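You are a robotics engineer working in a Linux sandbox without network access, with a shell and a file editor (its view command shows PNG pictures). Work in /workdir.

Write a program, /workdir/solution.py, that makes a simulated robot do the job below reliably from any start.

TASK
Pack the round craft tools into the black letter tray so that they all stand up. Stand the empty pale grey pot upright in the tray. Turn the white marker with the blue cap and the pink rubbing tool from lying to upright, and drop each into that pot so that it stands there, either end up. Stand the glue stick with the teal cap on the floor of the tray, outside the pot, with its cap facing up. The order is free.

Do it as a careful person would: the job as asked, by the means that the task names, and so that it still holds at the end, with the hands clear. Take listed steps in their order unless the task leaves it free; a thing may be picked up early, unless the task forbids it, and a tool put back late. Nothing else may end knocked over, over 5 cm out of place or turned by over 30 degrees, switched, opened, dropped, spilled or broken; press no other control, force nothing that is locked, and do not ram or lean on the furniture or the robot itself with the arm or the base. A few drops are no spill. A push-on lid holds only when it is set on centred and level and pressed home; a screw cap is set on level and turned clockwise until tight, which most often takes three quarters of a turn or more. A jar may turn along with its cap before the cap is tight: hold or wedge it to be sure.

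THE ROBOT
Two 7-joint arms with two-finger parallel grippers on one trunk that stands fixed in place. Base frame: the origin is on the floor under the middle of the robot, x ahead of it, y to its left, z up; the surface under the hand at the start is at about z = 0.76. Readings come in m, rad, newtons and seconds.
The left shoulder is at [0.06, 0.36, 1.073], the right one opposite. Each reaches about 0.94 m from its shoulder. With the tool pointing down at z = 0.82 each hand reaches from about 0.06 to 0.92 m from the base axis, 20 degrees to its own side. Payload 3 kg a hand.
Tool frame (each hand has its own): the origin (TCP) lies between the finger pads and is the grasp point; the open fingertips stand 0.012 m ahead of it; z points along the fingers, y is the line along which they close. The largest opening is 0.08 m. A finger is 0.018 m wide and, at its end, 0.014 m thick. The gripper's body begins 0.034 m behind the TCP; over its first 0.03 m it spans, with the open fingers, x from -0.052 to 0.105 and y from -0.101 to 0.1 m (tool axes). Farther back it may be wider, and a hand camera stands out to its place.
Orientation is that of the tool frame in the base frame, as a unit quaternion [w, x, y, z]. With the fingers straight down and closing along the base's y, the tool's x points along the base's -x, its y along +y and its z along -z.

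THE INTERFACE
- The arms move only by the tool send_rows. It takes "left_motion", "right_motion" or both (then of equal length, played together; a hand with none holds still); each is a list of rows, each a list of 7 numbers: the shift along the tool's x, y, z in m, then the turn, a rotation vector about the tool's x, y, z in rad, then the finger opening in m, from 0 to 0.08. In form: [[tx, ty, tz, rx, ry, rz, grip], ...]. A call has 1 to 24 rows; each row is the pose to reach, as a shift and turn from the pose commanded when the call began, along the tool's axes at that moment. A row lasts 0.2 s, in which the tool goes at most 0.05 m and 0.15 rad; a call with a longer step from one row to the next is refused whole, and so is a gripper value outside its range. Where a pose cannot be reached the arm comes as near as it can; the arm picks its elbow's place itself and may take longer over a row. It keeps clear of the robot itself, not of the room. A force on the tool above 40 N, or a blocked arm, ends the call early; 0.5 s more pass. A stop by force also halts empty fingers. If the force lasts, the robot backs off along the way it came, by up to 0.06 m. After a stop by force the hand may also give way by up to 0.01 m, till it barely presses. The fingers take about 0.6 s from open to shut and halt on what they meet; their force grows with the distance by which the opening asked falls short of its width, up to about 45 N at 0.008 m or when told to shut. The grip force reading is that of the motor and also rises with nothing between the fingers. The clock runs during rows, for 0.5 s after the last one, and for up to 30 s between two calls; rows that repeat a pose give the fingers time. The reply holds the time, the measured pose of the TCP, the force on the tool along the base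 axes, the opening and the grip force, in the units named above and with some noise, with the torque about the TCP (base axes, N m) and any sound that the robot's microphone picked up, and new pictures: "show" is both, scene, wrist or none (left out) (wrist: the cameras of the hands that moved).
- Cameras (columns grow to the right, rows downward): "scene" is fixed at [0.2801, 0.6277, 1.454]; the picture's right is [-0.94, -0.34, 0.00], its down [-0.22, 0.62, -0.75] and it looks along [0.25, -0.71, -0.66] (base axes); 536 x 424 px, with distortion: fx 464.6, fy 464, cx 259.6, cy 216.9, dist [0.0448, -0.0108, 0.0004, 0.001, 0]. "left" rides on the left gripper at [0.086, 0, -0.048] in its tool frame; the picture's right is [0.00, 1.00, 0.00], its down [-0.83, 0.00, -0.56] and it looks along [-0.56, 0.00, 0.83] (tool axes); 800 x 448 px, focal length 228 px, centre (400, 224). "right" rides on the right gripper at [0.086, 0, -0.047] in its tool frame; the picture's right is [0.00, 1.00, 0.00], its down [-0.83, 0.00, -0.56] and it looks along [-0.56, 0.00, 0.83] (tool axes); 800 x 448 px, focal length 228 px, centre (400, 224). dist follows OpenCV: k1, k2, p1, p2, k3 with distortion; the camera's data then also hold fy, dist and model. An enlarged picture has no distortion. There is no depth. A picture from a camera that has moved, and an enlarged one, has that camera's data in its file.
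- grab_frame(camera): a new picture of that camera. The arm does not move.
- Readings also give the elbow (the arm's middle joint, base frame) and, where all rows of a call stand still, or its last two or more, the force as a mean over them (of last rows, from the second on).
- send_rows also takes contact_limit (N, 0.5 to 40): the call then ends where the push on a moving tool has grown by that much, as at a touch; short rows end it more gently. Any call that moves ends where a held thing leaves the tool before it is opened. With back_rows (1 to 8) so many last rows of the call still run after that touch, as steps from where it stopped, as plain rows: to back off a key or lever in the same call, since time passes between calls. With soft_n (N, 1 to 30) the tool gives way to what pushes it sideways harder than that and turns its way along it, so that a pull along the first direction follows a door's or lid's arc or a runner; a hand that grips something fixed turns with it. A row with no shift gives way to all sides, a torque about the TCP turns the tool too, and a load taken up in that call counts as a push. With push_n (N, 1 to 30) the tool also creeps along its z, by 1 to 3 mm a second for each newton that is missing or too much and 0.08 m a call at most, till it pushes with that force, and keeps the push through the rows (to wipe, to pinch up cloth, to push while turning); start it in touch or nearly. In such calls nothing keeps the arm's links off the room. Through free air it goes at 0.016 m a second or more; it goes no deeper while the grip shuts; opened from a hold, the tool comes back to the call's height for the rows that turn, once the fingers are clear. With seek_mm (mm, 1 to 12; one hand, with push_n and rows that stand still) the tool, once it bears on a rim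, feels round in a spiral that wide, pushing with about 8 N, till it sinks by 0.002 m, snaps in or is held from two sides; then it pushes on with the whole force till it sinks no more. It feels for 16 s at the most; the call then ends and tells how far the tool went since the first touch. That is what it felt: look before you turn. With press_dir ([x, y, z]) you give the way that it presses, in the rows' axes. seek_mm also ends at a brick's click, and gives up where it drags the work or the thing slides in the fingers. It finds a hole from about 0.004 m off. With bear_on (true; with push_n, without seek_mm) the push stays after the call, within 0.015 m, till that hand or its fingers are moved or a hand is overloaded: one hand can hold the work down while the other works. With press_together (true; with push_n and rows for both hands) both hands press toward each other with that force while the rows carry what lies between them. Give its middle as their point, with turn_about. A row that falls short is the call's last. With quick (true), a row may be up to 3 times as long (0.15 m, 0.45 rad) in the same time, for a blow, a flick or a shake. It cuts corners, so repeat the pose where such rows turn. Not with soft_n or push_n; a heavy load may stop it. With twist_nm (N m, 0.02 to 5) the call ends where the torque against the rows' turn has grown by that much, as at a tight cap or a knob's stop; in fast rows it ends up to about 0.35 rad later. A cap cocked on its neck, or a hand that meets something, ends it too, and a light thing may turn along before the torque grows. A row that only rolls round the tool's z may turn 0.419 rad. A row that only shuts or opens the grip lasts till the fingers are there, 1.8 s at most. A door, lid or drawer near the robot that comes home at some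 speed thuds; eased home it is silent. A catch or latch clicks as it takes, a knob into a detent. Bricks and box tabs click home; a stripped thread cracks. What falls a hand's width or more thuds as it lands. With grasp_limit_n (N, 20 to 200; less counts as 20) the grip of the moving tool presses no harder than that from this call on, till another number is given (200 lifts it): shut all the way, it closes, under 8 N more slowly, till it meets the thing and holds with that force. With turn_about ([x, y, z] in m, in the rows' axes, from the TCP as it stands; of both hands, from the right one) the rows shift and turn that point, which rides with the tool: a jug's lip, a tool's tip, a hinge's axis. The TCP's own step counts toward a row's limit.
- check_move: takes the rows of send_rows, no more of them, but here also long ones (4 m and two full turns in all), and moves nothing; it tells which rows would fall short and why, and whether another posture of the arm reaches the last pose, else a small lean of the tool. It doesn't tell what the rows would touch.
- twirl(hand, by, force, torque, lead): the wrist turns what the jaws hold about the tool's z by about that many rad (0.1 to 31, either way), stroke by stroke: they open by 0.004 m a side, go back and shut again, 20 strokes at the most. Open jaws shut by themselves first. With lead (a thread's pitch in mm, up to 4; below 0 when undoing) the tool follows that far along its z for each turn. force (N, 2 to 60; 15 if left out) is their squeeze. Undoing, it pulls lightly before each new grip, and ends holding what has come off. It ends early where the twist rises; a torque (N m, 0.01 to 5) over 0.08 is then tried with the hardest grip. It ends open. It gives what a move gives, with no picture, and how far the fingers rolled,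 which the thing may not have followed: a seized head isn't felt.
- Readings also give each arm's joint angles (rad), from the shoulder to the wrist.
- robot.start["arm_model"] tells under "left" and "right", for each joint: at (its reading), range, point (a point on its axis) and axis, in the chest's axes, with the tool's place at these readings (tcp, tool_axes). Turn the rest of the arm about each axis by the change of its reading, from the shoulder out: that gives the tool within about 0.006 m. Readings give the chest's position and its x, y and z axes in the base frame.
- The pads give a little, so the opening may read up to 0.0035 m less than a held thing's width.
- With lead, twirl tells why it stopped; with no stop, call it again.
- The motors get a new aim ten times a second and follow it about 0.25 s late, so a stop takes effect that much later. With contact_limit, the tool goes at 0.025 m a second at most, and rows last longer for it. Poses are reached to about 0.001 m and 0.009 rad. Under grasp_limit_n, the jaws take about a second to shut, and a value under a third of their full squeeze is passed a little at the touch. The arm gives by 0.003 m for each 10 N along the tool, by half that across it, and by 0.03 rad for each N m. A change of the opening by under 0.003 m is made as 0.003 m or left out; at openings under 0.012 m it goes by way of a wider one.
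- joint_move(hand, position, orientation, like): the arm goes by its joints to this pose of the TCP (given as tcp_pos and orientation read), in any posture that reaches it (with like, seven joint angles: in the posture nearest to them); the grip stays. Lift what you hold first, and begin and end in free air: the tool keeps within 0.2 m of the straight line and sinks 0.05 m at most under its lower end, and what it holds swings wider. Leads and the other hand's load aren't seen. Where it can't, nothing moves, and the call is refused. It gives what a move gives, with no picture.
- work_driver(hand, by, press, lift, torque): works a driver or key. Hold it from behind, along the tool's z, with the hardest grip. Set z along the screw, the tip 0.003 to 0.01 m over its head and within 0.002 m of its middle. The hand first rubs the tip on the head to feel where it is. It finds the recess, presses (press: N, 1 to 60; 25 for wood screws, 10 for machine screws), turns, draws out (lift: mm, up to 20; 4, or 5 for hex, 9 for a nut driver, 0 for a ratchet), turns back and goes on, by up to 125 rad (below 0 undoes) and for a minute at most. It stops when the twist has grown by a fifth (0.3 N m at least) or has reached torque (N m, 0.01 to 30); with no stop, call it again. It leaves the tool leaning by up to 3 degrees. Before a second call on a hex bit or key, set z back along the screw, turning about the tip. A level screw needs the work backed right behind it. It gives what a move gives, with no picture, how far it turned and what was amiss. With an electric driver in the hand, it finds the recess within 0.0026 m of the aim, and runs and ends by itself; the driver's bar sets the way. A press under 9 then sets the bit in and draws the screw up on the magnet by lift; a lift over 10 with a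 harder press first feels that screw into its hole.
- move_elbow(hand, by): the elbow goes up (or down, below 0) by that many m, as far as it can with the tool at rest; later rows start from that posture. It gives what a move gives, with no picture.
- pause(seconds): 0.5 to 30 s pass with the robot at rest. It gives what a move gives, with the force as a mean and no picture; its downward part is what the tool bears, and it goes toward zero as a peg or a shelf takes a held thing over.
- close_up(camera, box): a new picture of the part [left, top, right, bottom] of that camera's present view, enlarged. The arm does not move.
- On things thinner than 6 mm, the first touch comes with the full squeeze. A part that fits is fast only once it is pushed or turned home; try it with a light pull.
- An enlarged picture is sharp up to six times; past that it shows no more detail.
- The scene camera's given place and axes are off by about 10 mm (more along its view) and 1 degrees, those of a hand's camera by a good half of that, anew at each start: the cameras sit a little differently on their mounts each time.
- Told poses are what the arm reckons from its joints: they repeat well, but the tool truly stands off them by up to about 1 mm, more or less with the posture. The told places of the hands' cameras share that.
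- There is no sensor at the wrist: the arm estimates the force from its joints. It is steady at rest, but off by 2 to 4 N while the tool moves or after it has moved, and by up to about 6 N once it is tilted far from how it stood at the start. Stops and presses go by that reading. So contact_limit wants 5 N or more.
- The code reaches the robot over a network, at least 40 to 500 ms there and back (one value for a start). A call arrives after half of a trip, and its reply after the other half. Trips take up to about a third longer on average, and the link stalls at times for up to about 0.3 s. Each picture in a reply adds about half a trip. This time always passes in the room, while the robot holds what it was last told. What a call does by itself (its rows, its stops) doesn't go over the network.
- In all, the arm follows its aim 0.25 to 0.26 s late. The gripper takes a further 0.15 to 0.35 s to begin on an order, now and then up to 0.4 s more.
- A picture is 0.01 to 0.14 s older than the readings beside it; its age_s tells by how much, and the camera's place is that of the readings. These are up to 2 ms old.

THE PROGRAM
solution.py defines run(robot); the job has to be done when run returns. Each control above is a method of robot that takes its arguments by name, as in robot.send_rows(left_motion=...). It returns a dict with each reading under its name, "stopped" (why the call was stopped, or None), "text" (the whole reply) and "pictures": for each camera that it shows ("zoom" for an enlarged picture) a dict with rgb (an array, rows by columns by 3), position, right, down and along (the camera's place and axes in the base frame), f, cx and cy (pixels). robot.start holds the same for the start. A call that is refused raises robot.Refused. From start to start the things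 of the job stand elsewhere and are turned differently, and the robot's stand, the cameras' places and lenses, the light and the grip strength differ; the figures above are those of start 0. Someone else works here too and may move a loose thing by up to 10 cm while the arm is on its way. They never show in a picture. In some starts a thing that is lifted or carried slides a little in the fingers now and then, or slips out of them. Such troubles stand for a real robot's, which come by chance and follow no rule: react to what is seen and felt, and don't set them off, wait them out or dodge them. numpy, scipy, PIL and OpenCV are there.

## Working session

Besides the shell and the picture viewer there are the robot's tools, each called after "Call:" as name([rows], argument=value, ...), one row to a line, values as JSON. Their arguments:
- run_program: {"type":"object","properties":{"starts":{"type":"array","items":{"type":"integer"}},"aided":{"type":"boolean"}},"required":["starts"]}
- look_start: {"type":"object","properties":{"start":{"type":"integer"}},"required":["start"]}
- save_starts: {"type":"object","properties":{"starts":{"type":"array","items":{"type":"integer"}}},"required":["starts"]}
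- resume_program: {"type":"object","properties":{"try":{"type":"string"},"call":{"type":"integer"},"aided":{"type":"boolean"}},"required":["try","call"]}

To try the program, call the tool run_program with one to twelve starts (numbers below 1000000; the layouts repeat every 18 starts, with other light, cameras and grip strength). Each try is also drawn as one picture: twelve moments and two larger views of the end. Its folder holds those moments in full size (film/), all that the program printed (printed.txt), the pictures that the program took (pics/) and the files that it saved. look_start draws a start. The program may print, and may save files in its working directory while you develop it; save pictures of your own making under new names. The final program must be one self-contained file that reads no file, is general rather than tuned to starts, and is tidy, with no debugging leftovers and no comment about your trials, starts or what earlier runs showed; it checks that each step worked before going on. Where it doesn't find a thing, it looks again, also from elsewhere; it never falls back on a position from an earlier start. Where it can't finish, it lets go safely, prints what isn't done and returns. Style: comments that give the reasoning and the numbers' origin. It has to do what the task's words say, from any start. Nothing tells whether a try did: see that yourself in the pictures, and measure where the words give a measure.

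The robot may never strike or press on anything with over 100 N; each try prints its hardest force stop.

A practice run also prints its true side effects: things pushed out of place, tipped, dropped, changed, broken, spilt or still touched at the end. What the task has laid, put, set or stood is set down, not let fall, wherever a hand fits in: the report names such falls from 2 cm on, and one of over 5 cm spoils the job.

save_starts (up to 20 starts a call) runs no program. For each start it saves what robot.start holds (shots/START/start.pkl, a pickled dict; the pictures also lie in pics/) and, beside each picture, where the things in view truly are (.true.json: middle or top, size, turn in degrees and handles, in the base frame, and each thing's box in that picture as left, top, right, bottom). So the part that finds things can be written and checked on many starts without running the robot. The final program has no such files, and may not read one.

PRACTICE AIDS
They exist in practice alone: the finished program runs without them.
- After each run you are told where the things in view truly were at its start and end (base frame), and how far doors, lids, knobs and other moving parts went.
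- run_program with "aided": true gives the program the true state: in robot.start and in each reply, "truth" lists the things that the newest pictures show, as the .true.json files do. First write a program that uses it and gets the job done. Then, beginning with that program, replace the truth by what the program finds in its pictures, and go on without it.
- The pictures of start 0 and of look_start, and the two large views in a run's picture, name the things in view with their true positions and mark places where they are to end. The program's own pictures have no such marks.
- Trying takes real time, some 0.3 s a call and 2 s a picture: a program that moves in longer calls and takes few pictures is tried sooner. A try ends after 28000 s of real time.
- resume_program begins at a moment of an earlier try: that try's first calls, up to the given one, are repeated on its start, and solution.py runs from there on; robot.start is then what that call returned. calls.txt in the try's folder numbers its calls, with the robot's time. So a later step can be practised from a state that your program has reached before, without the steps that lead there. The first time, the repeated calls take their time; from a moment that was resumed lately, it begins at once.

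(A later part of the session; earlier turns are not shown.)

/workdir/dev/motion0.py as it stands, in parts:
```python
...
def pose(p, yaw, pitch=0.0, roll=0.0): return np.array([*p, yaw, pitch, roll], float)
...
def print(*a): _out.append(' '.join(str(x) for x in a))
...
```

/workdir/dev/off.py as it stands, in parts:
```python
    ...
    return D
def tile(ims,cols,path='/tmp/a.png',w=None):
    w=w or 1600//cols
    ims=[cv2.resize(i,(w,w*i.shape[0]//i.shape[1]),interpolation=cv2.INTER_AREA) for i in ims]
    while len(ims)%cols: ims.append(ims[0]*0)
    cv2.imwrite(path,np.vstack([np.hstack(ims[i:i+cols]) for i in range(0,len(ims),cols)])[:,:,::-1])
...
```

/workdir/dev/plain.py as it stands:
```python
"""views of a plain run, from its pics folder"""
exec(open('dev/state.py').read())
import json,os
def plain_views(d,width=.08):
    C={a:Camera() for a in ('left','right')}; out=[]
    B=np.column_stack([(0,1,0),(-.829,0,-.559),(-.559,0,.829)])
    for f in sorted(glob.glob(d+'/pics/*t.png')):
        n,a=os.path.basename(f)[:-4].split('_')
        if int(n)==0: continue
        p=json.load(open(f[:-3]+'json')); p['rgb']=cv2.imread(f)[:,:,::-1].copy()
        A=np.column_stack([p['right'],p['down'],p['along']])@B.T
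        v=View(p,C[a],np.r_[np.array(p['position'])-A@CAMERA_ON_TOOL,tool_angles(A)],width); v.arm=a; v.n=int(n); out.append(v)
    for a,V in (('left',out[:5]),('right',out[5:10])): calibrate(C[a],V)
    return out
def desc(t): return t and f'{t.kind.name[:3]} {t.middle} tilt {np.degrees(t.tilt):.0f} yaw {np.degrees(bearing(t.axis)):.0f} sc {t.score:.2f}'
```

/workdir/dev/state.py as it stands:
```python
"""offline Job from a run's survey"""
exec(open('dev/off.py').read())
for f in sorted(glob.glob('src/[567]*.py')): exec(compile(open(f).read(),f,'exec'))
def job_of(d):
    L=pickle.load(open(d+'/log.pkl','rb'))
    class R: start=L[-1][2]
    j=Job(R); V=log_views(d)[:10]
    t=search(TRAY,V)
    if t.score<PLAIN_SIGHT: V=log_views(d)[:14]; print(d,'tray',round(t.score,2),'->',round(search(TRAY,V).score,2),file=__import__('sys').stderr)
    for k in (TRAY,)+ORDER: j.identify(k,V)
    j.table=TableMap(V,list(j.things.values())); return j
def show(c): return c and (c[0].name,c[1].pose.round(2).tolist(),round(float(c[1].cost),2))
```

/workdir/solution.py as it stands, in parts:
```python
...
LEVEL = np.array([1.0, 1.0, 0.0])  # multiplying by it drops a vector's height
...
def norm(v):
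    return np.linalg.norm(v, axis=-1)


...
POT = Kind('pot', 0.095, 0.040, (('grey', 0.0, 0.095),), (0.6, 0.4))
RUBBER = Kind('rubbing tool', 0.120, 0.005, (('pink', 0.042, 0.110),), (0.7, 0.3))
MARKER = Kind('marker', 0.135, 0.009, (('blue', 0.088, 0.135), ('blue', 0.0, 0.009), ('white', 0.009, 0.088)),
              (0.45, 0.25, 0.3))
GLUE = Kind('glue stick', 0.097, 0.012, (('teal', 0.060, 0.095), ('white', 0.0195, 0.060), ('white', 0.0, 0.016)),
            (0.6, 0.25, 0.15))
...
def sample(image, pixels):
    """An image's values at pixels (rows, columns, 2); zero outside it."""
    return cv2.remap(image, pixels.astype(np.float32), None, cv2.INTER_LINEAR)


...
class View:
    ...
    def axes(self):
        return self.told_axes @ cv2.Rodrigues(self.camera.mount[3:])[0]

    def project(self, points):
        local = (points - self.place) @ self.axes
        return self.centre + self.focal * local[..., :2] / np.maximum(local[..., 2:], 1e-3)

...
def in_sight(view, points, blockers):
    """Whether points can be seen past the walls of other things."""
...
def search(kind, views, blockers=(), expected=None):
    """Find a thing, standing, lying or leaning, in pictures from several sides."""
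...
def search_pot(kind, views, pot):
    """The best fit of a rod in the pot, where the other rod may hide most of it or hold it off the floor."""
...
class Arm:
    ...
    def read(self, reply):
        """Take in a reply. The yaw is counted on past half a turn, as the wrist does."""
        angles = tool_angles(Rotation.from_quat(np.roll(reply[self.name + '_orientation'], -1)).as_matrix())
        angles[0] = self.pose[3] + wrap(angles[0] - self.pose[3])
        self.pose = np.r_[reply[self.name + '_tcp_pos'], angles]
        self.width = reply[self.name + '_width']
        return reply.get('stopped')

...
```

Call:
run_program(starts=[540,541,542,543,544,545,546,547,548])

```text
start 540: the program ran to its end; ended at 283 s after 160 calls; force stops 0; side effects: none; picture: runs/026_start540/film.png
truly, at the start (base frame, m): brush pot middle [0.557, -0.006, 0.807], turned -121.0 degrees; tray top [0.511, -0.319, 0.764], turned 173.0 degrees; marker pen middle [0.583, 0.277, 0.769], turned -29.0 degrees; burnisher middle [0.819, 0.078, 0.772], turned -140.0 degrees; glue stick middle [0.454, 0.145, 0.808], turned -3.0 degrees; letter tray middle [0.511, -0.319, 0.792], turned 173.0 degrees; white backing board middle [0.783, 0.268, 0.761], turned -77.0 degrees; spent backing paper middle [0.812, 0.234, 0.763], its own corners [[0.784, 0.248, 0.763], [0.782, 0.222, 0.763], [0.84, 0.224, 0.763], [0.842, 0.24, 0.763]], 100% lying open; printout middle [0.851, 0.304, 0.763], its own corners [[0.791, 0.379, 0.763], [0.794, 0.227, 0.763], [0.91, 0.229, 0.763], [0.907, 0.381, 0.761]], 100% lying open; bare wood plaque middle [0.76, 0.47, 0.766], turned -87.0 degrees; glue gun switch middle [0.735, -0.44, 0.792], slid to 0.0 (shut 0.0, open 0.008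); olive sprig transfer middle [0.84, 0.113, 0.767], its own corners [[0.84, 0.126, 0.767], [0.804, 0.097, 0.767], [0.873, 0.111, 0.767], [0.878, 0.13, 0.767]], 100% lying open; hot glue gun middle [0.77, -0.405, 0.775], turned -90.0 degrees; glue gun trigger middle [0.77, -0.408, 0.775], slid to -0.0 (shut 0.0, open 0.012); lid middle [0.96, 0.4, 0.839], turned -100.0 degrees; small leaf transfer middle [0.832, -0.194, 0.76], its own corners [[0.796, -0.189, 0.76], [0.819, -0.205, 0.76], [0.846, -0.204, 0.76], [0.868, -0.186, 0.76]], 100% lying open
truly, at the end (base frame, m): brush pot middle [0.51, -0.249, 0.811], turned -119.0 degrees; tray top [0.511, -0.319, 0.764], turned 173.0 degrees; marker pen middle [0.491, -0.24, 0.835], turned -116.0 degrees; burnisher middle [0.504, -0.268, 0.826], turned -119.0 degrees; glue stick middle [0.587, -0.224, 0.812], turned 12.0 degrees
truly, parts that move: glue gun switch slides from 0 (shut) to 8 (open) mm: 0 at the start, 0 to 0 on the way, 0 at the end; glue gun trigger slides from 0 (shut) to 12 (open) mm: -0 at the start, -0 to -0 on the way, -0 at the end; loaded glue stick slides from 0 (shut) to 50 (open) mm: 0 at the start, 0 to 0 on the way, 0 at the end
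All four things stand in the tray.

start 541: the program ran to its end; ended at 329 s after 192 calls; force stops 0; side effects: none; picture: runs/026_start541/film.png
truly, at the start (base frame, m): brush pot middle [0.547, -0.004, 0.807], turned -162.0 degrees; tray top [0.462, -0.496, 0.764], turned -13.0 degrees; marker pen middle [0.456, 0.202, 0.769], turned -38.0 degrees; burnisher middle [0.769, 0.078, 0.772], turned -140.0 degrees; glue stick middle [0.416, 0.067, 0.808], turned 47.0 degrees; glue gun switch middle [0.685, -0.44, 0.792], slid to 0.0 (shut 0.0, open 0.008); glue gun trigger middle [0.72, -0.408, 0.775], slid to -0.0 (shut 0.0, open 0.012); hot glue gun middle [0.72, -0.405, 0.775], turned -90.0 degrees; spent backing paper middle [0.762, 0.234, 0.763], its own corners [[0.734, 0.248, 0.763], [0.732, 0.222, 0.763], [0.79, 0.224, 0.763], [0.792, 0.24, 0.763]], 100% lying open; white backing board middle [0.733, 0.268, 0.761], turned -77.0 degrees; olive sprig transfer middle [0.79, 0.113, 0.767], its own corners [[0.79, 0.126, 0.767], [0.754, 0.097, 0.767], [0.823, 0.111, 0.767], [0.828, 0.13, 0.767]], 100% lying open; loaded glue stick middle [0.685, -0.473, 0.776], slid to 0.0 (shut 0.0, open 0.05)
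truly, at the end (base frame, m): brush pot middle [0.501, -0.431, 0.811], turned -165.0 degrees; tray top [0.462, -0.496, 0.764], turned -13.0 degrees; marker pen middle [0.514, -0.418, 0.835], turned 146.0 degrees; burnisher middle [0.507, -0.43, 0.814], turned -23.0 degrees; glue stick middle [0.426, -0.509, 0.812], turned 52.0 degrees; letter tray middle [0.462, -0.496, 0.792], turned -13.0 degrees; old wood plaque middle [0.7, 0.665, 0.766], turned -94.0 degrees
truly, parts that move: glue gun switch slides from 0 (shut) to 8 (open) mm: 0 at the start, 0 to 0 on the way, 0 at the end; glue gun trigger slides from 0 (shut) to 12 (open) mm: -0 at the start, -0 to -0 on the way, -0 at the end; loaded glue stick slides from 0 (shut) to 50 (open) mm: 0 at the start, 0 to 0 on the way, 0 at the end
The marker slipped out of the fingers.
All four things stand in the tray.

start 542: the program ran to its end; ended at 308 s after 163 calls; force stops 0; side effects: none; picture: runs/026_start542/film.png
truly, at the start (base frame, m): brush pot middle [0.526, -0.001, 0.807], turned -177.0 degrees; tray top [0.491, -0.283, 0.764], turned 2.0 degrees; marker pen middle [0.532, 0.335, 0.769], turned 162.0 degrees; burnisher middle [0.769, 0.078, 0.772], turned -140.0 degrees; glue stick middle [0.565, 0.14, 0.808], turned -40.0 degrees; letter tray middle [0.491, -0.283, 0.792], turned 2.0 degrees
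truly, at the end (base frame, m): brush pot middle [0.494, -0.216, 0.811], turned -178.0 degrees; tray top [0.491, -0.283, 0.764], turned 2.0 degrees; marker pen middle [0.512, -0.224, 0.835], turned -110.0 degrees; burnisher middle [0.493, -0.241, 0.825], turned -90.0 degrees; glue stick middle [0.506, -0.339, 0.812], turned -35.0 degrees; old wood plaque middle [0.7, 0.665, 0.766], turned -94.0 degrees
truly, parts that move: glue gun switch slides from 0 (shut) to 8 (open) mm: 0 at the start, 0 to 0 on the way, 0 at the end; glue gun trigger slides from 0 (shut) to 12 (open) mm: -0 at the start, -0 to -0 on the way, -0 at the end; loaded glue stick slides from 0 (shut) to 50 (open) mm: 0 at the start, 0 to 0 on the way, 0 at the end
All four things stand in the tray.

start 543: the program ran to its end; ended at 358 s after 161 calls; force stops 0; side effects: none; picture: runs/026_start543/film.png
truly, at the start (base frame, m): brush pot middle [0.465, 0.043, 0.807], turned 100.0 degrees; tray top [0.445, -0.373, 0.764], turned -165.0 degrees; marker pen middle [0.431, 0.364, 0.769], turned 50.0 degrees; burnisher middle [0.769, 0.078, 0.772], turned -140.0 degrees; glue stick middle [0.381, 0.12, 0.808], turned 152.0 degrees; white backing board middle [0.733, 0.268, 0.761], turned -77.0 degrees; spent backing paper middle [0.762, 0.234, 0.763], its own corners [[0.734, 0.248, 0.763], [0.732, 0.222, 0.763], [0.79, 0.225, 0.763], [0.792, 0.241, 0.763]], 100% lying open; small leaf transfer middle [0.782, -0.194, 0.76], its own corners [[0.746, -0.188, 0.76], [0.769, -0.205, 0.76], [0.796, -0.204, 0.76], [0.818, -0.186, 0.76]], 100% lying open; bare wood plaque middle [0.71, 0.47, 0.766], turned -87.0 degrees; glue gun switch middle [0.685, -0.44, 0.792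], slid to 0.0 (shut 0.0, open 0.008); printout middle [0.801, 0.304, 0.763], its own corners [[0.741, 0.379, 0.763], [0.744, 0.227, 0.763], [0.86, 0.229, 0.763], [0.857, 0.381, 0.761]], 100% lying open; glue gun trigger middle [0.72, -0.408, 0.775], slid to -0.0 (shut 0.0, open 0.012); hot glue gun middle [0.72, -0.405, 0.775], turned -90.0 degrees; letter tray middle [0.445, -0.373, 0.792], turned -165.0 degrees
truly, at the end (base frame, m): brush pot middle [0.425, -0.306, 0.811], turned 84.0 degrees; tray top [0.445, -0.373, 0.764], turned -165.0 degrees; marker pen middle [0.412, -0.289, 0.835], turned -147.0 degrees; burnisher middle [0.413, -0.318, 0.827], turned -153.0 degrees; glue stick middle [0.47, -0.424, 0.812], turned 151.0 degrees
truly, parts that move: glue gun switch slides from 0 (shut) to 8 (open) mm: 0 at the start, 0 to 0 on the way, 0 at the end; glue gun trigger slides from 0 (shut) to 12 (open) mm: -0 at the start, -0 to -0 on the way, -0 at the end; loaded glue stick slides from 0 (shut) to 50 (open) mm: 0 at the start, 0 to 0 on the way, 0 at the end
All four things stand in the tray.

start 544: the program ran to its end; ended at 311 s after 160 calls; force stops 0; side effects: none; picture: runs/026_start544/film.png
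truly, at the start (base frame, m): brush pot middle [0.536, 0.164, 0.807], turned 91.0 degrees; tray top [0.496, -0.41, 0.764], turned 17.0 degrees; marker pen middle [0.575, 0.277, 0.769], turned 132.0 degrees; burnisher middle [0.819, 0.028, 0.772], turned -140.0 degrees; glue stick middle [0.498, -0.045, 0.808], turned -81.0 degrees; letter tray middle [0.496, -0.41, 0.792], turned 17.0 degrees; white backing board middle [0.783, 0.218, 0.761], turned -77.0 degrees
truly, at the end (base frame, m): brush pot middle [0.512, -0.335, 0.811], turned 94.0 degrees; tray top [0.496, -0.41, 0.764], turned 17.0 degrees; marker pen middle [0.493, -0.329, 0.835], turned -108.0 degrees; burnisher middle [0.53, -0.332, 0.825], turned -3.0 degrees; glue stick middle [0.521, -0.461, 0.812], turned -76.0 degrees; letter tray middle [0.496, -0.41, 0.792], turned 17.0 degrees
truly, parts that move: glue gun trigger slides from 0 (shut) to 12 (open) mm: -0 at the start, -0 to -0 on the way, -0 at the end; glue gun switch slides from 0 (shut) to 8 (open) mm: 0 at the start, 0 to 0 on the way, 0 at the end; loaded glue stick slides from 0 (shut) to 50 (open) mm: 0 at the start, 0 to 0 on the way, 0 at the end
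All four things stand in the tray.

start 545: the program ran to its end; ended at 333 s after 162 calls; force stops 0; side effects: none; picture: runs/026_start545/film.png
truly, at the start (base frame, m): brush pot middle [0.589, 0.035, 0.807], turned -164.0 degrees; tray top [0.456, -0.209, 0.764], turned 92.0 degrees; marker pen middle [0.392, 0.038, 0.769], turned -112.0 degrees; burnisher middle [0.769, 0.078, 0.772], turned -140.0 degrees; glue stick middle [0.505, 0.017, 0.808], turned -97.0 degrees; letter tray middle [0.456, -0.209, 0.792], turned 92.0 degrees; white backing board middle [0.733, 0.268, 0.761], turned -77.0 degrees; spent backing paper middle [0.762, 0.234, 0.763], its own corners [[0.734, 0.248, 0.763], [0.732, 0.222, 0.763], [0.79, 0.225, 0.763], [0.792, 0.241, 0.763]], 100% lying open; printout middle [0.801, 0.304, 0.763], its own corners [[0.741, 0.379, 0.763], [0.744, 0.227, 0.763], [0.86, 0.229, 0.763], [0.857, 0.381, 0.761]], 100% lying open
truly, at the end (base frame, m): brush pot middle [0.526, -0.218, 0.811], turned -163.0 degrees; tray top [0.456, -0.209, 0.764], turned 92.0 degrees; marker pen middle [0.524, -0.199, 0.835], turned 174.0 degrees; burnisher middle [0.519, -0.241, 0.824], turned -110.0 degrees; glue stick middle [0.407, -0.189, 0.812], turned -97.0 degrees; old wood plaque middle [0.7, 0.665, 0.766], turned -94.0 degrees
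truly, parts that move: glue gun switch slides from 0 (shut) to 8 (open) mm: 0 at the start, 0 to 0 on the way, 0 at the end; glue gun trigger slides from 0 (shut) to 12 (open) mm: -0 at the start, -0 to -0 on the way, -0 at the end; loaded glue stick slides from 0 (shut) to 50 (open) mm: 0 at the start, 0 to 0 on the way, 0 at the end
All four things stand in the tray.

start 546: the program ran to its end; ended at 321 s after 163 calls; force stops 0; side effects: none; picture: runs/026_start546/film.png
truly, at the start (base frame, m): brush pot middle [0.485, 0.033, 0.807], turned -106.0 degrees; tray top [0.415, -0.327, 0.764], turned 149.0 degrees; marker pen middle [0.432, 0.294, 0.769], turned -64.0 degrees; burnisher middle [0.719, 0.128, 0.772], turned -140.0 degrees; glue stick middle [0.307, 0.055, 0.808], turned -90.0 degrees; glue gun switch middle [0.635, -0.39, 0.792], slid to 0.0 (shut 0.0, open 0.008); glue gun trigger middle [0.67, -0.358, 0.775], slid to -0.0 (shut 0.0, open 0.012); hot glue gun middle [0.67, -0.355, 0.775], turned -90.0 degrees; letter tray middle [0.415, -0.327, 0.792], turned 149.0 degrees; small leaf transfer middle [0.732, -0.144, 0.76], its own corners [[0.696, -0.139, 0.76], [0.719, -0.155, 0.76], [0.746, -0.154, 0.76], [0.768, -0.136, 0.76]], 100% lying open; silicone glue mat middle [0.675, -0.37, 0.761], turned -88.0 degrees; loaded glue stick middle [0.635, -0.423, 0.776], slid to 0.0 (shut 0.0, open 0.05); white backing board middle [0.683, 0.318, 0.761], turned -77.0 degrees; spent backing paper middle [0.712, 0.284, 0.763], its own corners [[0.684, 0.298, 0.763], [0.682, 0.272, 0.763], [0.74, 0.274, 0.763], [0.742, 0.29, 0.763]], 100% lying open; printout middle [0.751, 0.354, 0.763], its own corners [[0.691, 0.429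, 0.763], [0.694, 0.277, 0.763], [0.81, 0.279, 0.763], [0.807, 0.431, 0.761]], 100% lying open; large leaf transfer middle [0.786, -0.165, 0.76], its own corners [[0.769, -0.14, 0.76], [0.754, -0.165, 0.76], [0.801, -0.192, 0.76], [0.82, -0.167, 0.76]], 100% lying open
truly, at the end (base frame, m): brush pot middle [0.466, -0.271, 0.811], turned -109.0 degrees; tray top [0.415, -0.327, 0.764], turned 149.0 degrees; marker pen middle [0.456, -0.254, 0.835], turned -147.0 degrees; burnisher middle [0.452, -0.278, 0.827], turned -170.0 degrees; glue stick middle [0.436, -0.371, 0.812], turned -59.0 degrees; old wood plaque middle [0.65, 0.715, 0.766], turned -94.0 degrees; bare wood plaque middle [0.66, 0.52, 0.766], turned -87.0 degrees
truly, parts that move: glue gun switch slides from 0 (shut) to 8 (open) mm: 0 at the start, 0 to 0 on the way, 0 at the end; glue gun trigger slides from 0 (shut) to 12 (open) mm: -0 at the start, -0 to -0 on the way, -0 at the end; loaded glue stick slides from 0 (shut) to 50 (open) mm: 0 at the start, 0 to 0 on the way, 0 at the end
All four things stand in the tray.

start 547: the program ran to its end; ended at 347 s after 161 calls; force stops 0; side effects: none; picture: runs/026_start547/film.png
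truly, at the start (base frame, m): brush pot middle [0.452, -0.089, 0.807], turned -64.0 degrees; tray top [0.468, -0.356, 0.764], turned -172.0 degrees; marker pen middle [0.494, 0.239, 0.769], turned -55.0 degrees; burnisher middle [0.769, 0.028, 0.772], turned -140.0 degrees; glue stick middle [0.49, 0.069, 0.808], turned -53.0 degrees; letter tray middle [0.468, -0.356, 0.792], turned -172.0 degrees; white backing board middle [0.733, 0.218, 0.761], turned -77.0 degrees; spent backing paper middle [0.762, 0.184, 0.763], its own corners [[0.734, 0.198, 0.763], [0.732, 0.172, 0.763], [0.79, 0.174, 0.763], [0.792, 0.19, 0.763]], 100% lying open; printout middle [0.801, 0.254, 0.763], its own corners [[0.741, 0.329, 0.763], [0.744, 0.177, 0.763], [0.86, 0.179, 0.763], [0.857, 0.331, 0.761]], 100% lying open; bare wood plaque middle [0.71, 0.42, 0.766], turned -87.0 degrees; lid middle [0.91, 0.35, 0.839], turned -100.0 degrees
truly, at the end (base frame, m): brush pot middle [0.445, -0.286, 0.811], turned -67.0 degrees; tray top [0.468, -0.356, 0.764], turned -172.0 degrees; marker pen middle [0.43, -0.272, 0.835], turned -138.0 degrees; burnisher middle [0.43, -0.303, 0.825], turned -145.0 degrees; glue stick middle [0.497, -0.41, 0.812], turned -58.0 degrees
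truly, parts that move: glue gun trigger slides from 0 (shut) to 12 (open) mm: -0 at the start, -0 to -0 on the way, -0 at the end; glue gun switch slides from 0 (shut) to 8 (open) mm: 0 at the start, 0 to 0 on the way, 0 at the end; loaded glue stick slides from 0 (shut) to 50 (open) mm: 0 at the start, 0 to 0 on the way, 0 at the end
All four things stand in the tray.

start 548: the program ran to its end; ended at 286 s after 163 calls; force stops 0; side effects: none; picture: runs/026_start548/film.png
truly, at the start (base frame, m): brush pot middle [0.569, 0.142, 0.807], turned 8.0 degrees; tray top [0.474, -0.325, 0.764], turned 103.0 degrees; marker pen middle [0.513, 0.295, 0.769], turned -114.0 degrees; burnisher middle [0.769, 0.078, 0.772], turned -140.0 degrees; glue stick middle [0.412, -0.142, 0.808], turned 21.0 degrees; letter tray middle [0.474, -0.325, 0.792], turned 103.0 degrees; glue gun switch middle [0.685, -0.44, 0.792], slid to 0.0 (shut 0.0, open 0.008); hot glue gun middle [0.72, -0.405, 0.775], turned -90.0 degrees; glue gun trigger middle [0.72, -0.408, 0.775], slid to -0.0 (shut 0.0, open 0.012); loaded glue stick middle [0.685, -0.473, 0.776], slid to 0.0 (shut 0.0, open 0.05); silicone glue mat middle [0.725, -0.42, 0.761], turned -88.0 degrees; small leaf transfer middle [0.782, -0.194, 0.76], its own corners [[0.746, -0.188, 0.76], [0.769, -0.205, 0.76], [0.796, -0.204, 0.76], [0.818, -0.186, 0.76]], 100% lying open; white backing board middle [0.733, 0.268, 0.761], turned -77.0 degrees; spent backing paper middle [0.762, 0.234, 0.763], its own corners [[0.734, 0.248, 0.763], [0.732, 0.222, 0.763], [0.79, 0.225, 0.763], [0.792, 0.241, 0.763]], 100% lying open; large leaf transfer middle [0.836, -0.215, 0.76], its own corners [[0.819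, -0.19, 0.76], [0.804, -0.215, 0.76], [0.851, -0.242, 0.76], [0.871, -0.216, 0.76]], 100% lying open
truly, at the end (base frame, m): brush pot middle [0.541, -0.304, 0.811], turned 25.0 degrees; tray top [0.474, -0.325, 0.764], turned 103.0 degrees; marker pen middle [0.534, -0.32, 0.834], turned -79.0 degrees; burnisher middle [0.562, -0.298, 0.826], turned 11.0 degrees; glue stick middle [0.415, -0.32, 0.812], turned 21.0 degrees; old wood plaque middle [0.7, 0.665, 0.766], turned -94.0 degrees
truly, parts that move: glue gun switch slides from 0 (shut) to 8 (open) mm: 0 at the start, 0 to 0 on the way, 0 at the end; glue gun trigger slides from 0 (shut) to 12 (open) mm: -0 at the start, -0 to -0 on the way, -0 at the end; loaded glue stick slides from 0 (shut) to 50 (open) mm: 0 at the start, 0 to 0 on the way, 0 at the end
All four things stand in the tray.
```

```bash
cd /workdir && cp solution.py dev/good_v3.py && cat > dev/potpics.py <<'E'
exec(open('dev/plain.py').read())
import sys
d=sys.argv[1]; c=np.array([float(x) for x in sys.argv[2:4]]+[.84])
V=plain_views(d); tiles=[]
for v in V[10:]:
    p=v.project(c[None,None])[0,0]; dist=norm(c-v.place); z=(c-v.place)@v.axes[:,2]
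    if dist<.27 and z>0 and 30<p[0]<770 and 10<p[1]<440:
        r=v.focal*.075/z; M=np.array([[r/100,0,p[0]-r],[0,r/100,p[1]-r]])
        t=cv2.warpAffine(v.rgb,M,(200,200),flags=cv2.WARP_INVERSE_MAP|cv2.INTER_CUBIC)
        cv2.putText(t,f'{v.n}{v.arm[0]}',(2,14),0,.5,(255,255,0),1); tiles.append(t)
        if dist<.2: print(v.n,v.pose.round(3))
while len(tiles)%6: tiles.append(tiles[0]*0)
cv2.imwrite('/tmp/a.png',np.vstack([np.hstack(tiles[i:i+6]) for i in range(0,len(tiles),6)])[:,:,::-1])
E
python dev/potpics.py runs/026_start541 0.501 -0.431
```

```text
59 [ 0.519 -0.463  0.919  0.517 -0.007  0.001]
98 [ 0.483 -0.424  0.965 -1.834 -0.858 -0.002]
197 [ 0.424 -0.504  0.873  1.825 -0.931  0.004]
```

View /tmp/a.png

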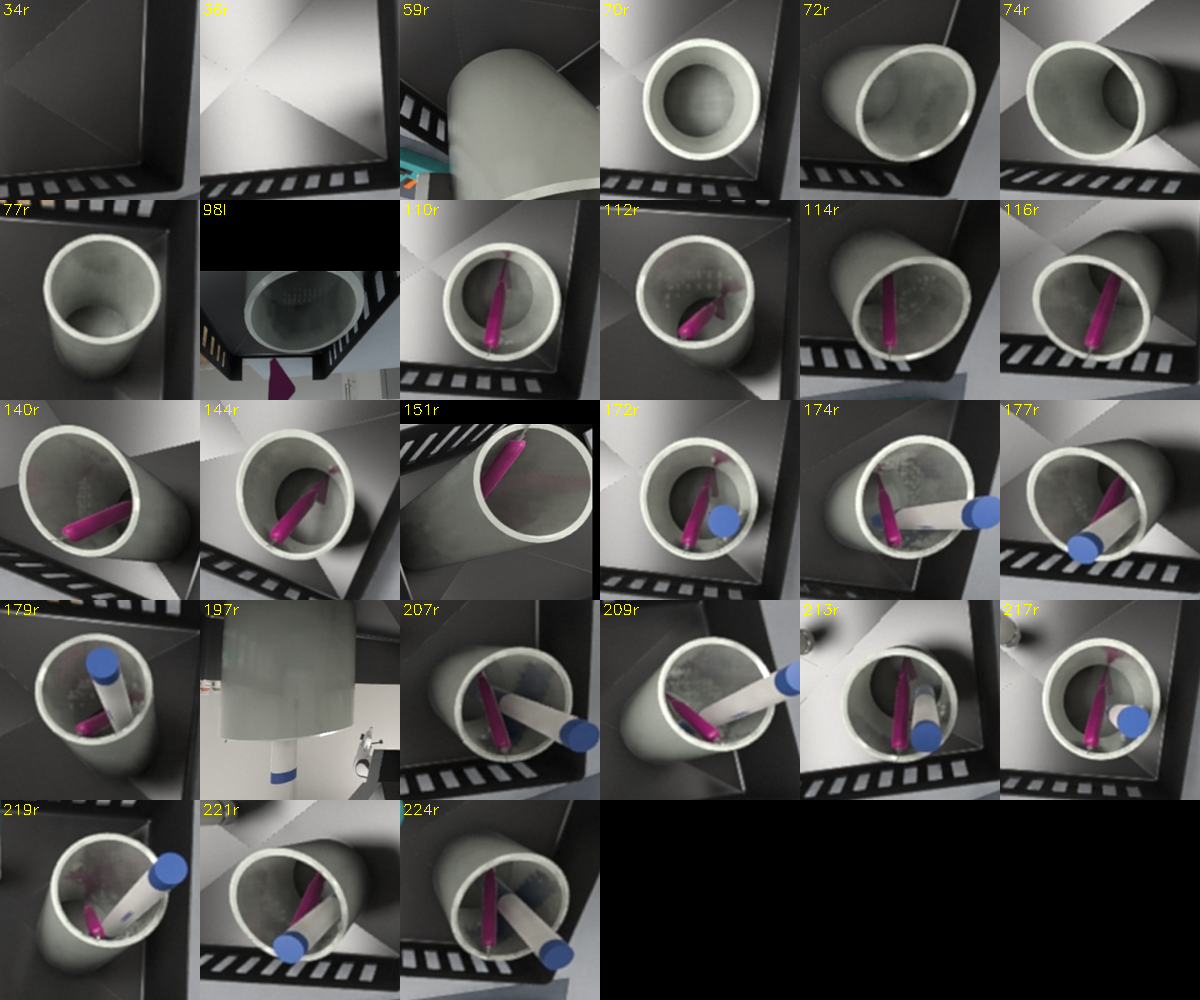

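Call:
run_program(starts=[549,550,551,552,553,554,555,556,557])

```text
start 549: the program ran to its end; ended at 326 s after 157 calls; force stops 0; side effects: none; picture: runs/027_start549/film.png
truly, at the start (base frame, m): brush pot middle [0.399, -0.061, 0.807], turned 40.0 degrees; tray top [0.449, -0.316, 0.764], turned 90.0 degrees; marker pen middle [0.449, 0.042, 0.769], turned 161.0 degrees; burnisher middle [0.769, 0.028, 0.772], turned -140.0 degrees; glue stick middle [0.368, 0.128, 0.808], turned 58.0 degrees; letter tray middle [0.449, -0.316, 0.792], turned 90.0 degrees; white backing board middle [0.733, 0.218, 0.761], turned -77.0 degrees; spent backing paper middle [0.762, 0.184, 0.763], its own corners [[0.734, 0.198, 0.763], [0.732, 0.172, 0.763], [0.79, 0.174, 0.763], [0.792, 0.19, 0.763]], 100% lying open; glue gun switch middle [0.685, -0.49, 0.792], slid to 0.0 (shut 0.0, open 0.008)
truly, at the end (base frame, m): brush pot middle [0.425, -0.291, 0.811], turned 38.0 degrees; tray top [0.449, -0.316, 0.764], turned 90.0 degrees; marker pen middle [0.438, -0.28, 0.835], turned 131.0 degrees; burnisher middle [0.405, -0.305, 0.824], turned -151.0 degrees; glue stick middle [0.525, -0.34, 0.812], turned 58.0 degrees
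truly, parts that move: glue gun switch slides from 0 (shut) to 8 (open) mm: 0 at the start, 0 to 0 on the way, 0 at the end; glue gun trigger slides from 0 (shut) to 12 (open) mm: -0 at the start, -0 to -0 on the way, -0 at the end; loaded glue stick slides from 0 (shut) to 50 (open) mm: 0 at the start, 0 to 0 on the way, 0 at the end
All four things stand in the tray.

start 550: the program ran to its end; ended at 289 s after 156 calls; force stops 0; side effects: none; picture: runs/027_start550/film.png
truly, at the start (base frame, m): brush pot middle [0.442, 0.016, 0.807], turned -3.0 degrees; tray top [0.45, -0.269, 0.764], turned 8.0 degrees; marker pen middle [0.463, 0.132, 0.769], turned -8.0 degrees; burnisher middle [0.769, 0.078, 0.772], turned -140.0 degrees; glue stick middle [0.366, 0.057, 0.808], turned 60.0 degrees; white backing board middle [0.733, 0.268, 0.761], turned -77.0 degrees; spent backing paper middle [0.762, 0.234, 0.763], its own corners [[0.734, 0.248, 0.763], [0.732, 0.222, 0.763], [0.79, 0.225, 0.763], [0.792, 0.241, 0.763]], 100% lying open; printout middle [0.801, 0.304, 0.763], its own corners [[0.741, 0.379, 0.763], [0.744, 0.227, 0.763], [0.86, 0.229, 0.763], [0.857, 0.381, 0.761]], 100% lying open; bare wood plaque middle [0.71, 0.47, 0.766], turned -87.0 degrees; lid middle [0.91, 0.4, 0.839], turned -100.0 degrees; glue gun switch middle [0.685, -0.44, 0.792], slid to 0.0 (shut 0.0, open 0.008); olive sprig transfer middle [0.79, 0.113, 0.767], its own corners [[0.79, 0.126, 0.767], [0.754, 0.097, 0.767], [0.823, 0.111, 0.767], [0.828, 0.13, 0.767]], 100% lying open; glue gun trigger middle [0.72, -0.408, 0.775], slid to -0.0 (shut 0.0, open 0.012); hot glue gun middle [0.72, -0.405, 0.775], turned -90.0 degrees; paint brush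 middle [0.815, 0.47, 0.767], turned 88.0 degrees; loaded glue stick middle [0.685, -0.473, 0.776], slid to 0.0 (shut 0.0, open 0.05)
truly, at the end (base frame, m): brush pot middle [0.446, -0.197, 0.811], turned -4.0 degrees; tray top [0.45, -0.269, 0.764], turned 8.0 degrees; marker pen middle [0.465, -0.184, 0.835], turned 124.0 degrees; burnisher middle [0.425, -0.208, 0.824], turned -156.0 degrees; glue stick middle [0.467, -0.325, 0.812], turned 60.0 degrees; old wood plaque middle [0.7, 0.665, 0.766], turned -94.0 degrees
truly, parts that move: glue gun switch slides from 0 (shut) to 8 (open) mm: 0 at the start, 0 to 0 on the way, 0 at the end; glue gun trigger slides from 0 (shut) to 12 (open) mm: -0 at the start, -0 to -0 on the way, -0 at the end; loaded glue stick slides from 0 (shut) to 50 (open) mm: 0 at the start, 0 to 0 on the way, 0 at the end
All four things stand in the tray.

start 551: the program ran to its end; ended at 308 s after 167 calls; force stops 0; side effects: none; picture: runs/027_start551/film.png
truly, at the start (base frame, m): brush pot middle [0.63, 0.012, 0.807], turned 176.0 degrees; tray top [0.523, -0.246, 0.764], turned -30.0 degrees; marker pen middle [0.574, 0.181, 0.769], turned -140.0 degrees; burnisher middle [0.819, 0.128, 0.772], turned -140.0 degrees; glue stick middle [0.487, 0.008, 0.808], turned -75.0 degrees; letter tray middle [0.523, -0.246, 0.792], turned -30.0 degrees; glue gun switch middle [0.735, -0.39, 0.792], slid to 0.0 (shut 0.0, open 0.008); hot glue gun middle [0.77, -0.355, 0.775], turned -90.0 degrees; glue gun trigger middle [0.77, -0.358, 0.775], slid to -0.0 (shut 0.0, open 0.012); loaded glue stick middle [0.735, -0.423, 0.776], slid to 0.0 (shut 0.0, open 0.05); silicone glue mat middle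 [0.775, -0.37, 0.761], turned -88.0 degrees
truly, at the end (base frame, m): brush pot middle [0.54, -0.171, 0.811], turned -176.0 degrees; tray top [0.523, -0.246, 0.764], turned -30.0 degrees; marker pen middle [0.527, -0.157, 0.835], turned -132.0 degrees; burnisher middle [0.531, -0.194, 0.826], turned -127.0 degrees; glue stick middle [0.479, -0.271, 0.812], turned -70.0 degrees
truly, parts that move: glue gun switch slides from 0 (shut) to 8 (open) mm: 0 at the start, 0 to 0 on the way, 0 at the end; glue gun trigger slides from 0 (shut) to 12 (open) mm: -0 at the start, -0 to -0 on the way, -0 at the end; loaded glue stick slides from 0 (shut) to 50 (open) mm: 0 at the start, 0 to 0 on the way, 0 at the end
All four things stand in the tray.

start 552: the program ran to its end; ended at 321 s after 163 calls; force stops 0; side effects: none; picture: runs/027_start552/film.png
truly, at the start (base frame, m): brush pot middle [0.551, 0.157, 0.807], turned 32.0 degrees; tray top [0.522, -0.381, 0.764], turned -178.0 degrees; marker pen middle [0.445, 0.32, 0.769], turned 67.0 degrees; burnisher middle [0.819, 0.078, 0.772], turned -140.0 degrees; glue stick middle [0.416, 0.066, 0.808], turned 23.0 degrees; white backing board middle [0.783, 0.268, 0.761], turned -77.0 degrees; letter tray middle [0.522, -0.381, 0.792], turned -178.0 degrees; spent backing paper middle [0.812, 0.234, 0.763], its own corners [[0.784, 0.248, 0.763], [0.782, 0.222, 0.763], [0.84, 0.225, 0.763], [0.842, 0.241, 0.763]], 100% lying open
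truly, at the end (base frame, m): brush pot middle [0.524, -0.319, 0.811], turned 80.0 degrees; tray top [0.522, -0.381, 0.764], turned -178.0 degrees; marker pen middle [0.544, -0.325, 0.835], turned -110.0 degrees; burnisher middle [0.525, -0.341, 0.826], turned -92.0 degrees; glue stick middle [0.546, -0.44, 0.812], turned 23.0 degrees
truly, parts that move: glue gun switch slides from 0 (shut) to 8 (open) mm: 0 at the start, 0 to 0 on the way, 0 at the end; glue gun trigger slides from 0 (shut) to 12 (open) mm: -0 at the start, -0 to -0 on the way, -0 at the end; loaded glue stick slides from 0 (shut) to 50 (open) mm: 0 at the start, 0 to 0 on the way, 0 at the end
All four things stand in the tray.

start 553: the program ran to its end; ended at 349 s after 160 calls; force stops 0; side effects: none; picture: runs/027_start553/film.png
truly, at the start (base frame, m): brush pot middle [0.599, -0.004, 0.807], turned -153.0 degrees; tray top [0.476, -0.262, 0.764], turned -25.0 degrees; marker pen middle [0.468, 0.039, 0.769], turned -69.0 degrees; burnisher middle [0.769, 0.078, 0.772], turned -140.0 degrees; glue stick middle [0.375, 0.031, 0.808], turned 44.0 degrees; letter tray middle [0.476, -0.262, 0.792], turned -25.0 degrees; spent backing paper middle [0.762, 0.234, 0.763], its own corners [[0.734, 0.248, 0.763], [0.732, 0.222, 0.763], [0.79, 0.225, 0.763], [0.792, 0.241, 0.763]], 100% lying open; white backing board middle [0.733, 0.268, 0.761], turned -77.0 degrees; olive sprig transfer middle [0.79, 0.113, 0.767], its own corners [[0.79, 0.126, 0.767], [0.754, 0.097, 0.767], [0.823, 0.111, 0.767], [0.828, 0.13, 0.767]], 100% lying open; printout middle [0.801, 0.304, 0.763], its own corners [[0.741, 0.379, 0.763], [0.744, 0.227, 0.763], [0.86, 0.229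, 0.763], [0.857, 0.381, 0.761]], 100% lying open; framed sign middle [0.8, 0.0, 0.767], turned -90.0 degrees; glue gun switch middle [0.685, -0.44, 0.792], slid to 0.0 (shut 0.0, open 0.008); lid middle [0.91, 0.4, 0.839], turned -100.0 degrees
truly, at the end (base frame, m): brush pot middle [0.528, -0.198, 0.811], turned -151.0 degrees; tray top [0.476, -0.262, 0.764], turned -25.0 degrees; marker pen middle [0.532, -0.182, 0.835], turned 161.0 degrees; burnisher middle [0.514, -0.219, 0.824], turned -129.0 degrees; glue stick middle [0.44, -0.285, 0.812], turned 44.0 degrees
truly, parts that move: glue gun switch slides from 0 (shut) to 8 (open) mm: 0 at the start, 0 to 0 on the way, 0 at the end; glue gun trigger slides from 0 (shut) to 12 (open) mm: -0 at the start, -0 to -0 on the way, -0 at the end; loaded glue stick slides from 0 (shut) to 50 (open) mm: 0 at the start, 0 to 0 on the way, 0 at the end
All four things stand in the tray.

start 554: the program ran to its end; ended at 275 s after 162 calls; force stops 0; side effects: none; picture: runs/027_start554/film.png
truly, at the start (base frame, m): brush pot middle [0.548, 0.026, 0.807], turned -123.0 degrees; tray top [0.53, -0.273, 0.764], turned -180.0 degrees; marker pen middle [0.505, 0.37, 0.769], turned -175.0 degrees; burnisher middle [0.769, 0.128, 0.772], turned -140.0 degrees; glue stick middle [0.577, 0.144, 0.808], turned -30.0 degrees; letter tray middle [0.53, -0.273, 0.792], turned -180.0 degrees; glue gun switch middle [0.685, -0.39, 0.792], slid to 0.0 (shut 0.0, open 0.008); small leaf transfer middle [0.782, -0.144, 0.76], its own corners [[0.746, -0.139, 0.76], [0.769, -0.155, 0.76], [0.796, -0.154, 0.76], [0.818, -0.136, 0.76]], 100% lying open; glue gun trigger middle [0.72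, -0.358, 0.775], slid to -0.0 (shut 0.0, open 0.012); hot glue gun middle [0.72, -0.355, 0.775], turned -90.0 degrees; white backing board middle [0.733, 0.318, 0.761], turned -77.0 degrees; spent backing paper middle [0.762, 0.284, 0.763], its own corners [[0.734, 0.298, 0.763], [0.732, 0.272, 0.763], [0.79, 0.274, 0.763], [0.792, 0.29, 0.763]], 100% lying open; silicone glue mat middle [0.725, -0.37, 0.761], turned -88.0 degrees; loaded glue stick middle [0.685, -0.423, 0.776], slid to 0.0 (shut 0.0, open 0.05); large leaf transfer middle [0.836, -0.165, 0.76], its own corners [[0.819, -0.14, 0.76], [0.804, -0.165, 0.76], [0.851, -0.192, 0.76], [0.87, -0.167, 0.76]], 100% lying open; bare wood plaque middle [0.71, 0.52, 0.766], turned -87.0 degrees
truly, at the end (base frame, m): brush pot middle [0.516, -0.206, 0.811], turned -125.0 degrees; tray top [0.53, -0.273, 0.764], turned -180.0 degrees; marker pen middle [0.524, -0.188, 0.835], turned 154.0 degrees; burnisher middle [0.504, -0.225, 0.826], turned -131.0 degrees; glue stick middle [0.547, -0.329, 0.812], turned -30.0 degrees; old wood plaque middle [0.7, 0.715, 0.766], turned -94.0 degrees
truly, parts that move: glue gun switch slides from 0 (shut) to 8 (open) mm: 0 at the start, 0 to 0 on the way, 0 at the end; glue gun trigger slides from 0 (shut) to 12 (open) mm: -0 at the start, -0 to -0 on the way, -0 at the end; loaded glue stick slides from 0 (shut) to 50 (open) mm: 0 at the start, 0 to 0 on the way, 0 at the end
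All four things stand in the tray.

start 555: the program ran to its end; ended at 297 s after 161 calls; force stops 0; side effects: none; picture: runs/027_start555/film.png
truly, at the start (base frame, m): brush pot middle [0.597, -0.047, 0.807], turned -129.0 degrees; tray top [0.476, -0.318, 0.764], turned -95.0 degrees; marker pen middle [0.477, 0.297, 0.769], turned 0.0 degrees; burnisher middle [0.769, 0.078, 0.772], turned -140.0 degrees; glue stick middle [0.462, -0.164, 0.808], turned -78.0 degrees; letter tray middle [0.476, -0.318, 0.792], turned -95.0 degrees; glue gun switch middle [0.685, -0.44, 0.792], slid to 0.0 (shut 0.0, open 0.008); white backing board middle [0.733, 0.268, 0.761], turned -77.0 degrees; spent backing paper middle [0.762, 0.234, 0.763], its own corners [[0.734, 0.248, 0.763], [0.732, 0.222, 0.763], [0.79, 0.225, 0.763], [0.792, 0.241, 0.763]], 100% lying open; hot glue gun middle [0.72, -0.405, 0.775], turned -90.0 degrees; glue gun trigger middle [0.72, -0.408, 0.775], slid to -0.0 (shut 0.0, open 0.012); olive sprig transfer middle [0.79, 0.113, 0.767], its own corners [[0.79, 0.126, 0.767], [0.754, 0.097, 0.767], [0.823, 0.111, 0.767], [0.828, 0.13, 0.767]], 100% lying open; loaded glue stick middle [0.685, -0.473, 0.776], slid to 0.0 (shut 0.0, open 0.05); silicone glue mat middle [0.725, -0.42, 0.761], turned -88.0 degrees; framed sign middle [0.8, 0.0, 0.767], turned -90.0 degrees; printout middle [0.801, 0.304, 0.763], its own corners [[0.741, 0.379, 0.763], [0.744, 0.227, 0.763], [0.86, 0.229, 0.763], [0.857, 0.381, 0.761]], 100% lying open
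truly, at the end (base frame, m): brush pot middle [0.504, -0.29, 0.811], turned -130.0 degrees; tray top [0.476, -0.318, 0.764], turned -95.0 degrees; marker pen middle [0.502, -0.271, 0.835], turned 174.0 degrees; burnisher middle [0.501, -0.314, 0.824], turned -96.0 degrees; glue stick middle [0.405, -0.274, 0.812], turned -18.0 degrees; old wood plaque middle [0.7, 0.665, 0.766], turned -94.0 degrees
truly, parts that move: glue gun switch slides from 0 (shut) to 8 (open) mm: 0 at the start, 0 to 0 on the way, 0 at the end; glue gun trigger slides from 0 (shut) to 12 (open) mm: -0 at the start, -0 to -0 on the way, -0 at the end; loaded glue stick slides from 0 (shut) to 50 (open) mm: 0 at the start, 0 to 0 on the way, 0 at the end
All four things stand in the tray.

start 556: the program ran to its end; ended at 610 s after 316 calls; force stops 0; side effects: none; picture: runs/027_start556/film.png
truly, at the start (base frame, m): brush pot middle [0.629, 0.143, 0.807], turned 140.0 degrees; tray top [0.524, -0.311, 0.764], turned 179.0 degrees; marker pen middle [0.53, 0.4, 0.769], turned -56.0 degrees; burnisher middle [0.819, 0.128, 0.772], turned -140.0 degrees; glue stick middle [0.544, 0.063, 0.808], turned 86.0 degrees; letter tray middle [0.524, -0.311, 0.792], turned 179.0 degrees; glue gun switch middle [0.735, -0.39, 0.792], slid to 0.0 (shut 0.0, open 0.008); small leaf transfer middle [0.832, -0.144, 0.76], its own corners [[0.796, -0.138, 0.76], [0.819, -0.155, 0.76], [0.846, -0.154, 0.76], [0.868, -0.136, 0.76]], 100% lying open; glue gun trigger middle [0.77, -0.358, 0.775], slid to -0.0 (shut 0.0, open 0.012); hot glue gun middle [0.77, -0.355, 0.775], turned -90.0 degrees; white backing board middle [0.783, 0.318, 0.761], turned -77.0 degrees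; spent backing paper middle [0.812, 0.284, 0.763], its own corners [[0.784, 0.298, 0.763], [0.782, 0.272, 0.763], [0.84, 0.275, 0.763], [0.842, 0.291, 0.763]], 100% lying open; silicone glue mat middle [0.775, -0.37, 0.761], turned -88.0 degrees; loaded glue stick middle [0.735, -0.423, 0.776], slid to 0.0 (shut 0.0, open 0.05)
truly, at the end (base frame, m): brush pot middle [0.508, -0.243, 0.811], turned 143.0 degrees; tray top [0.524, -0.311, 0.764], turned 179.0 degrees; marker pen middle [0.505, -0.262, 0.834], turned 78.0 degrees; burnisher middle [0.498, -0.244, 0.818], turned -101.0 degrees; glue stick middle [0.587, -0.209, 0.812], turned 112.0 degrees
truly, parts that move: glue gun switch slides from 0 (shut) to 8 (open) mm: 0 at the start, 0 to 0 on the way, 0 at the end; glue gun trigger slides from 0 (shut) to 12 (open) mm: -0 at the start, -0 to -0 on the way, -0 at the end; loaded glue stick slides from 0 (shut) to 50 (open) mm: 0 at the start, 0 to 0 on the way, 0 at the end
The rubbing tool slipped out of the fingers.
The rubbing tool slipped out of the fingers.
The marker slipped out of the fingers.
The marker slipped out of the fingers.
The marker slipped out of the fingers.
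All four things stand in the tray.

start 557: the program ran to its end; ended at 490 s after 277 calls; force stops 0; side effects: none; picture: runs/027_start557/film.png
truly, at the start (base frame, m): brush pot middle [0.432, -0.023, 0.807], turned -91.0 degrees; tray top [0.39, -0.269, 0.764], turned -8.0 degrees; marker pen middle [0.383, 0.197, 0.769], turned 120.0 degrees; burnisher middle [0.719, 0.078, 0.772], turned -140.0 degrees; glue stick middle [0.511, 0.121, 0.808], turned -16.0 degrees; letter tray middle [0.39, -0.269, 0.792], turned -8.0 degrees; glue gun switch middle [0.635, -0.44, 0.792], slid to 0.0 (shut 0.0, open 0.008); glue gun trigger middle [0.67, -0.408, 0.775], slid to -0.0 (shut 0.0, open 0.012); hot glue gun middle [0.67, -0.405, 0.775], turned -90.0 degrees; loaded glue stick middle [0.635, -0.473, 0.776], slid to 0.0 (shut 0.0, open 0.05); white backing board middle [0.683, 0.268, 0.761], turned -77.0 degrees; spent backing paper middle [0.712, 0.234, 0.763], its own corners [[0.684, 0.248, 0.763], [0.682, 0.222, 0.763], [0.74, 0.225, 0.763], [0.742, 0.241, 0.763]], 100% lying open; silicone glue mat middle [0.675, -0.42, 0.761], turned -88.0 degrees; olive sprig transfer middle [0.74, 0.113, 0.767], its own corners [[0.74, 0.126, 0.767], [0.704, 0.097, 0.767], [0.773, 0.111, 0.767], [0.778, 0.13, 0.767]], 100% lying open; small leaf transfer middle [0.732, -0.194, 0.76], its own corners [[0.696, -0.188, 0.76], [0.719, -0.205, 0.76], [0.746, -0.204, 0.76], [0.768, -0.186, 0.76]], 100% lying open
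truly, at the end (base frame, m): brush pot middle [0.43, -0.197, 0.811], turned -90.0 degrees; tray top [0.39, -0.269, 0.764], turned -8.0 degrees; marker pen middle [0.431, -0.176, 0.835], turned -131.0 degrees; burnisher middle [0.423, -0.22, 0.824], turned -106.0 degrees; glue stick middle [0.4, -0.322, 0.812], turned -38.0 degrees
truly, parts that move: glue gun switch slides from 0 (shut) to 8 (open) mm: 0 at the start, 0 to 0 on the way, 0 at the end; glue gun trigger slides from 0 (shut) to 12 (open) mm: -0 at the start, -0 to -0 on the way, -0 at the end; loaded glue stick slides from 0 (shut) to 50 (open) mm: 0 at the start, 0 to 0 on the way, 0 at the end
The marker slipped out of the fingers.
The glue stick slipped out of the fingers.
The glue stick slipped out of the fingers.
All four things stand in the tray.
```

```bash
cd /workdir && cat > dev/ends.py <<'E'
exec(open('dev/plain.py').read())
import sys
ds=sorted(glob.glob('runs/02[67]_*'))[int(sys.argv[1])::2]
for d in ds:
    V=plain_views(d); last=V[-8:]
    pot=search(POT,last); glue=search(GLUE,last,[pot]); r=search_pot(RUBBER,V[-4:],pot); m=search_pot(MARKER,V[-4:],pot)
    c=(pot.middle+glue.middle)/2; span=norm(pot.middle-glue.middle)/2+.075
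    def good(v):
        p=v.project(np.array([[*pot.ends,*glue.ends]])); return sample(v.free,p).sum()+2*norm((v.place-c)*LEVEL)+in_sight(v,glue.ends,[pot]).sum()
    v=max(last,key=good); p=v.project(c[None,None])[0,0]; z=(c-v.place)@v.axes[:,2]; R=v.focal*span/z
    t=cv2.warpAffine(v.rgb,np.array([[R/100,0,p[0]-R],[0,R/100,p[1]-R]]),(200,200),flags=cv2.WARP_INVERSE_MAP|cv2.INTER_CUBIC)
    cv2.putText(t,d[-3:],(2,14),0,.5,(255,255,0),1); cv2.imwrite(f'/tmp/end{d[-3:]}.png',t[:,:,::-1])
    deg=lambda t: round(np.degrees(np.arccos(abs(t.axis[2]))))
    print(d[-3:],'pot',round(np.degrees(pot.tilt)),'glue',round(np.degrees(glue.tilt)),'rub',deg(r),'mar',deg(m),flush=True)
E
(python dev/ends.py 0 > /tmp/a0 & python dev/ends.py 1 > /tmp/a1; wait); sort -n /tmp/a0 /tmp/a1 | paste - - -; python - <<'E'
import cv2,glob,numpy as np
T=[cv2.imread(f) for f in sorted(glob.glob('/tmp/end5*.png'))]
cv2.imwrite('/tmp/a.png',np.vstack([np.hstack(T[i:i+6]) for i in range(0,18,6)]))
E
cmp solution.py runs/027_start557/solution.py && echo same file
```

```text
540 pot 0 glue 0 rub 15 mar 1	541 pot 0 glue 0 rub 32 mar 2	542 pot 0 glue 0 rub 20 mar 1
543 pot 0 glue 0 rub 16 mar 1	544 pot 0 glue 0 rub 15 mar 1	545 pot 0 glue 0 rub 9 mar 2
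546 pot 0 glue 0 rub 21 mar 1	547 pot 0 glue 0 rub 13 mar 2	548 pot 0 glue 0 rub 10 mar 23
549 pot 0 glue 0 rub 12 mar 2	550 pot 0 glue 0 rub 15 mar 1	551 pot 0 glue 0 rub 11 mar 1
552 pot 0 glue 0 rub 13 mar 1	553 pot 0 glue 0 rub 13 mar 0	554 pot 0 glue 0 rub 15 mar 1
555 pot 0 glue 0 rub 19 mar 1	556 pot 0 glue 0 rub 28 mar 16	557 pot 0 glue 0 rub 14 mar 1
same file
```

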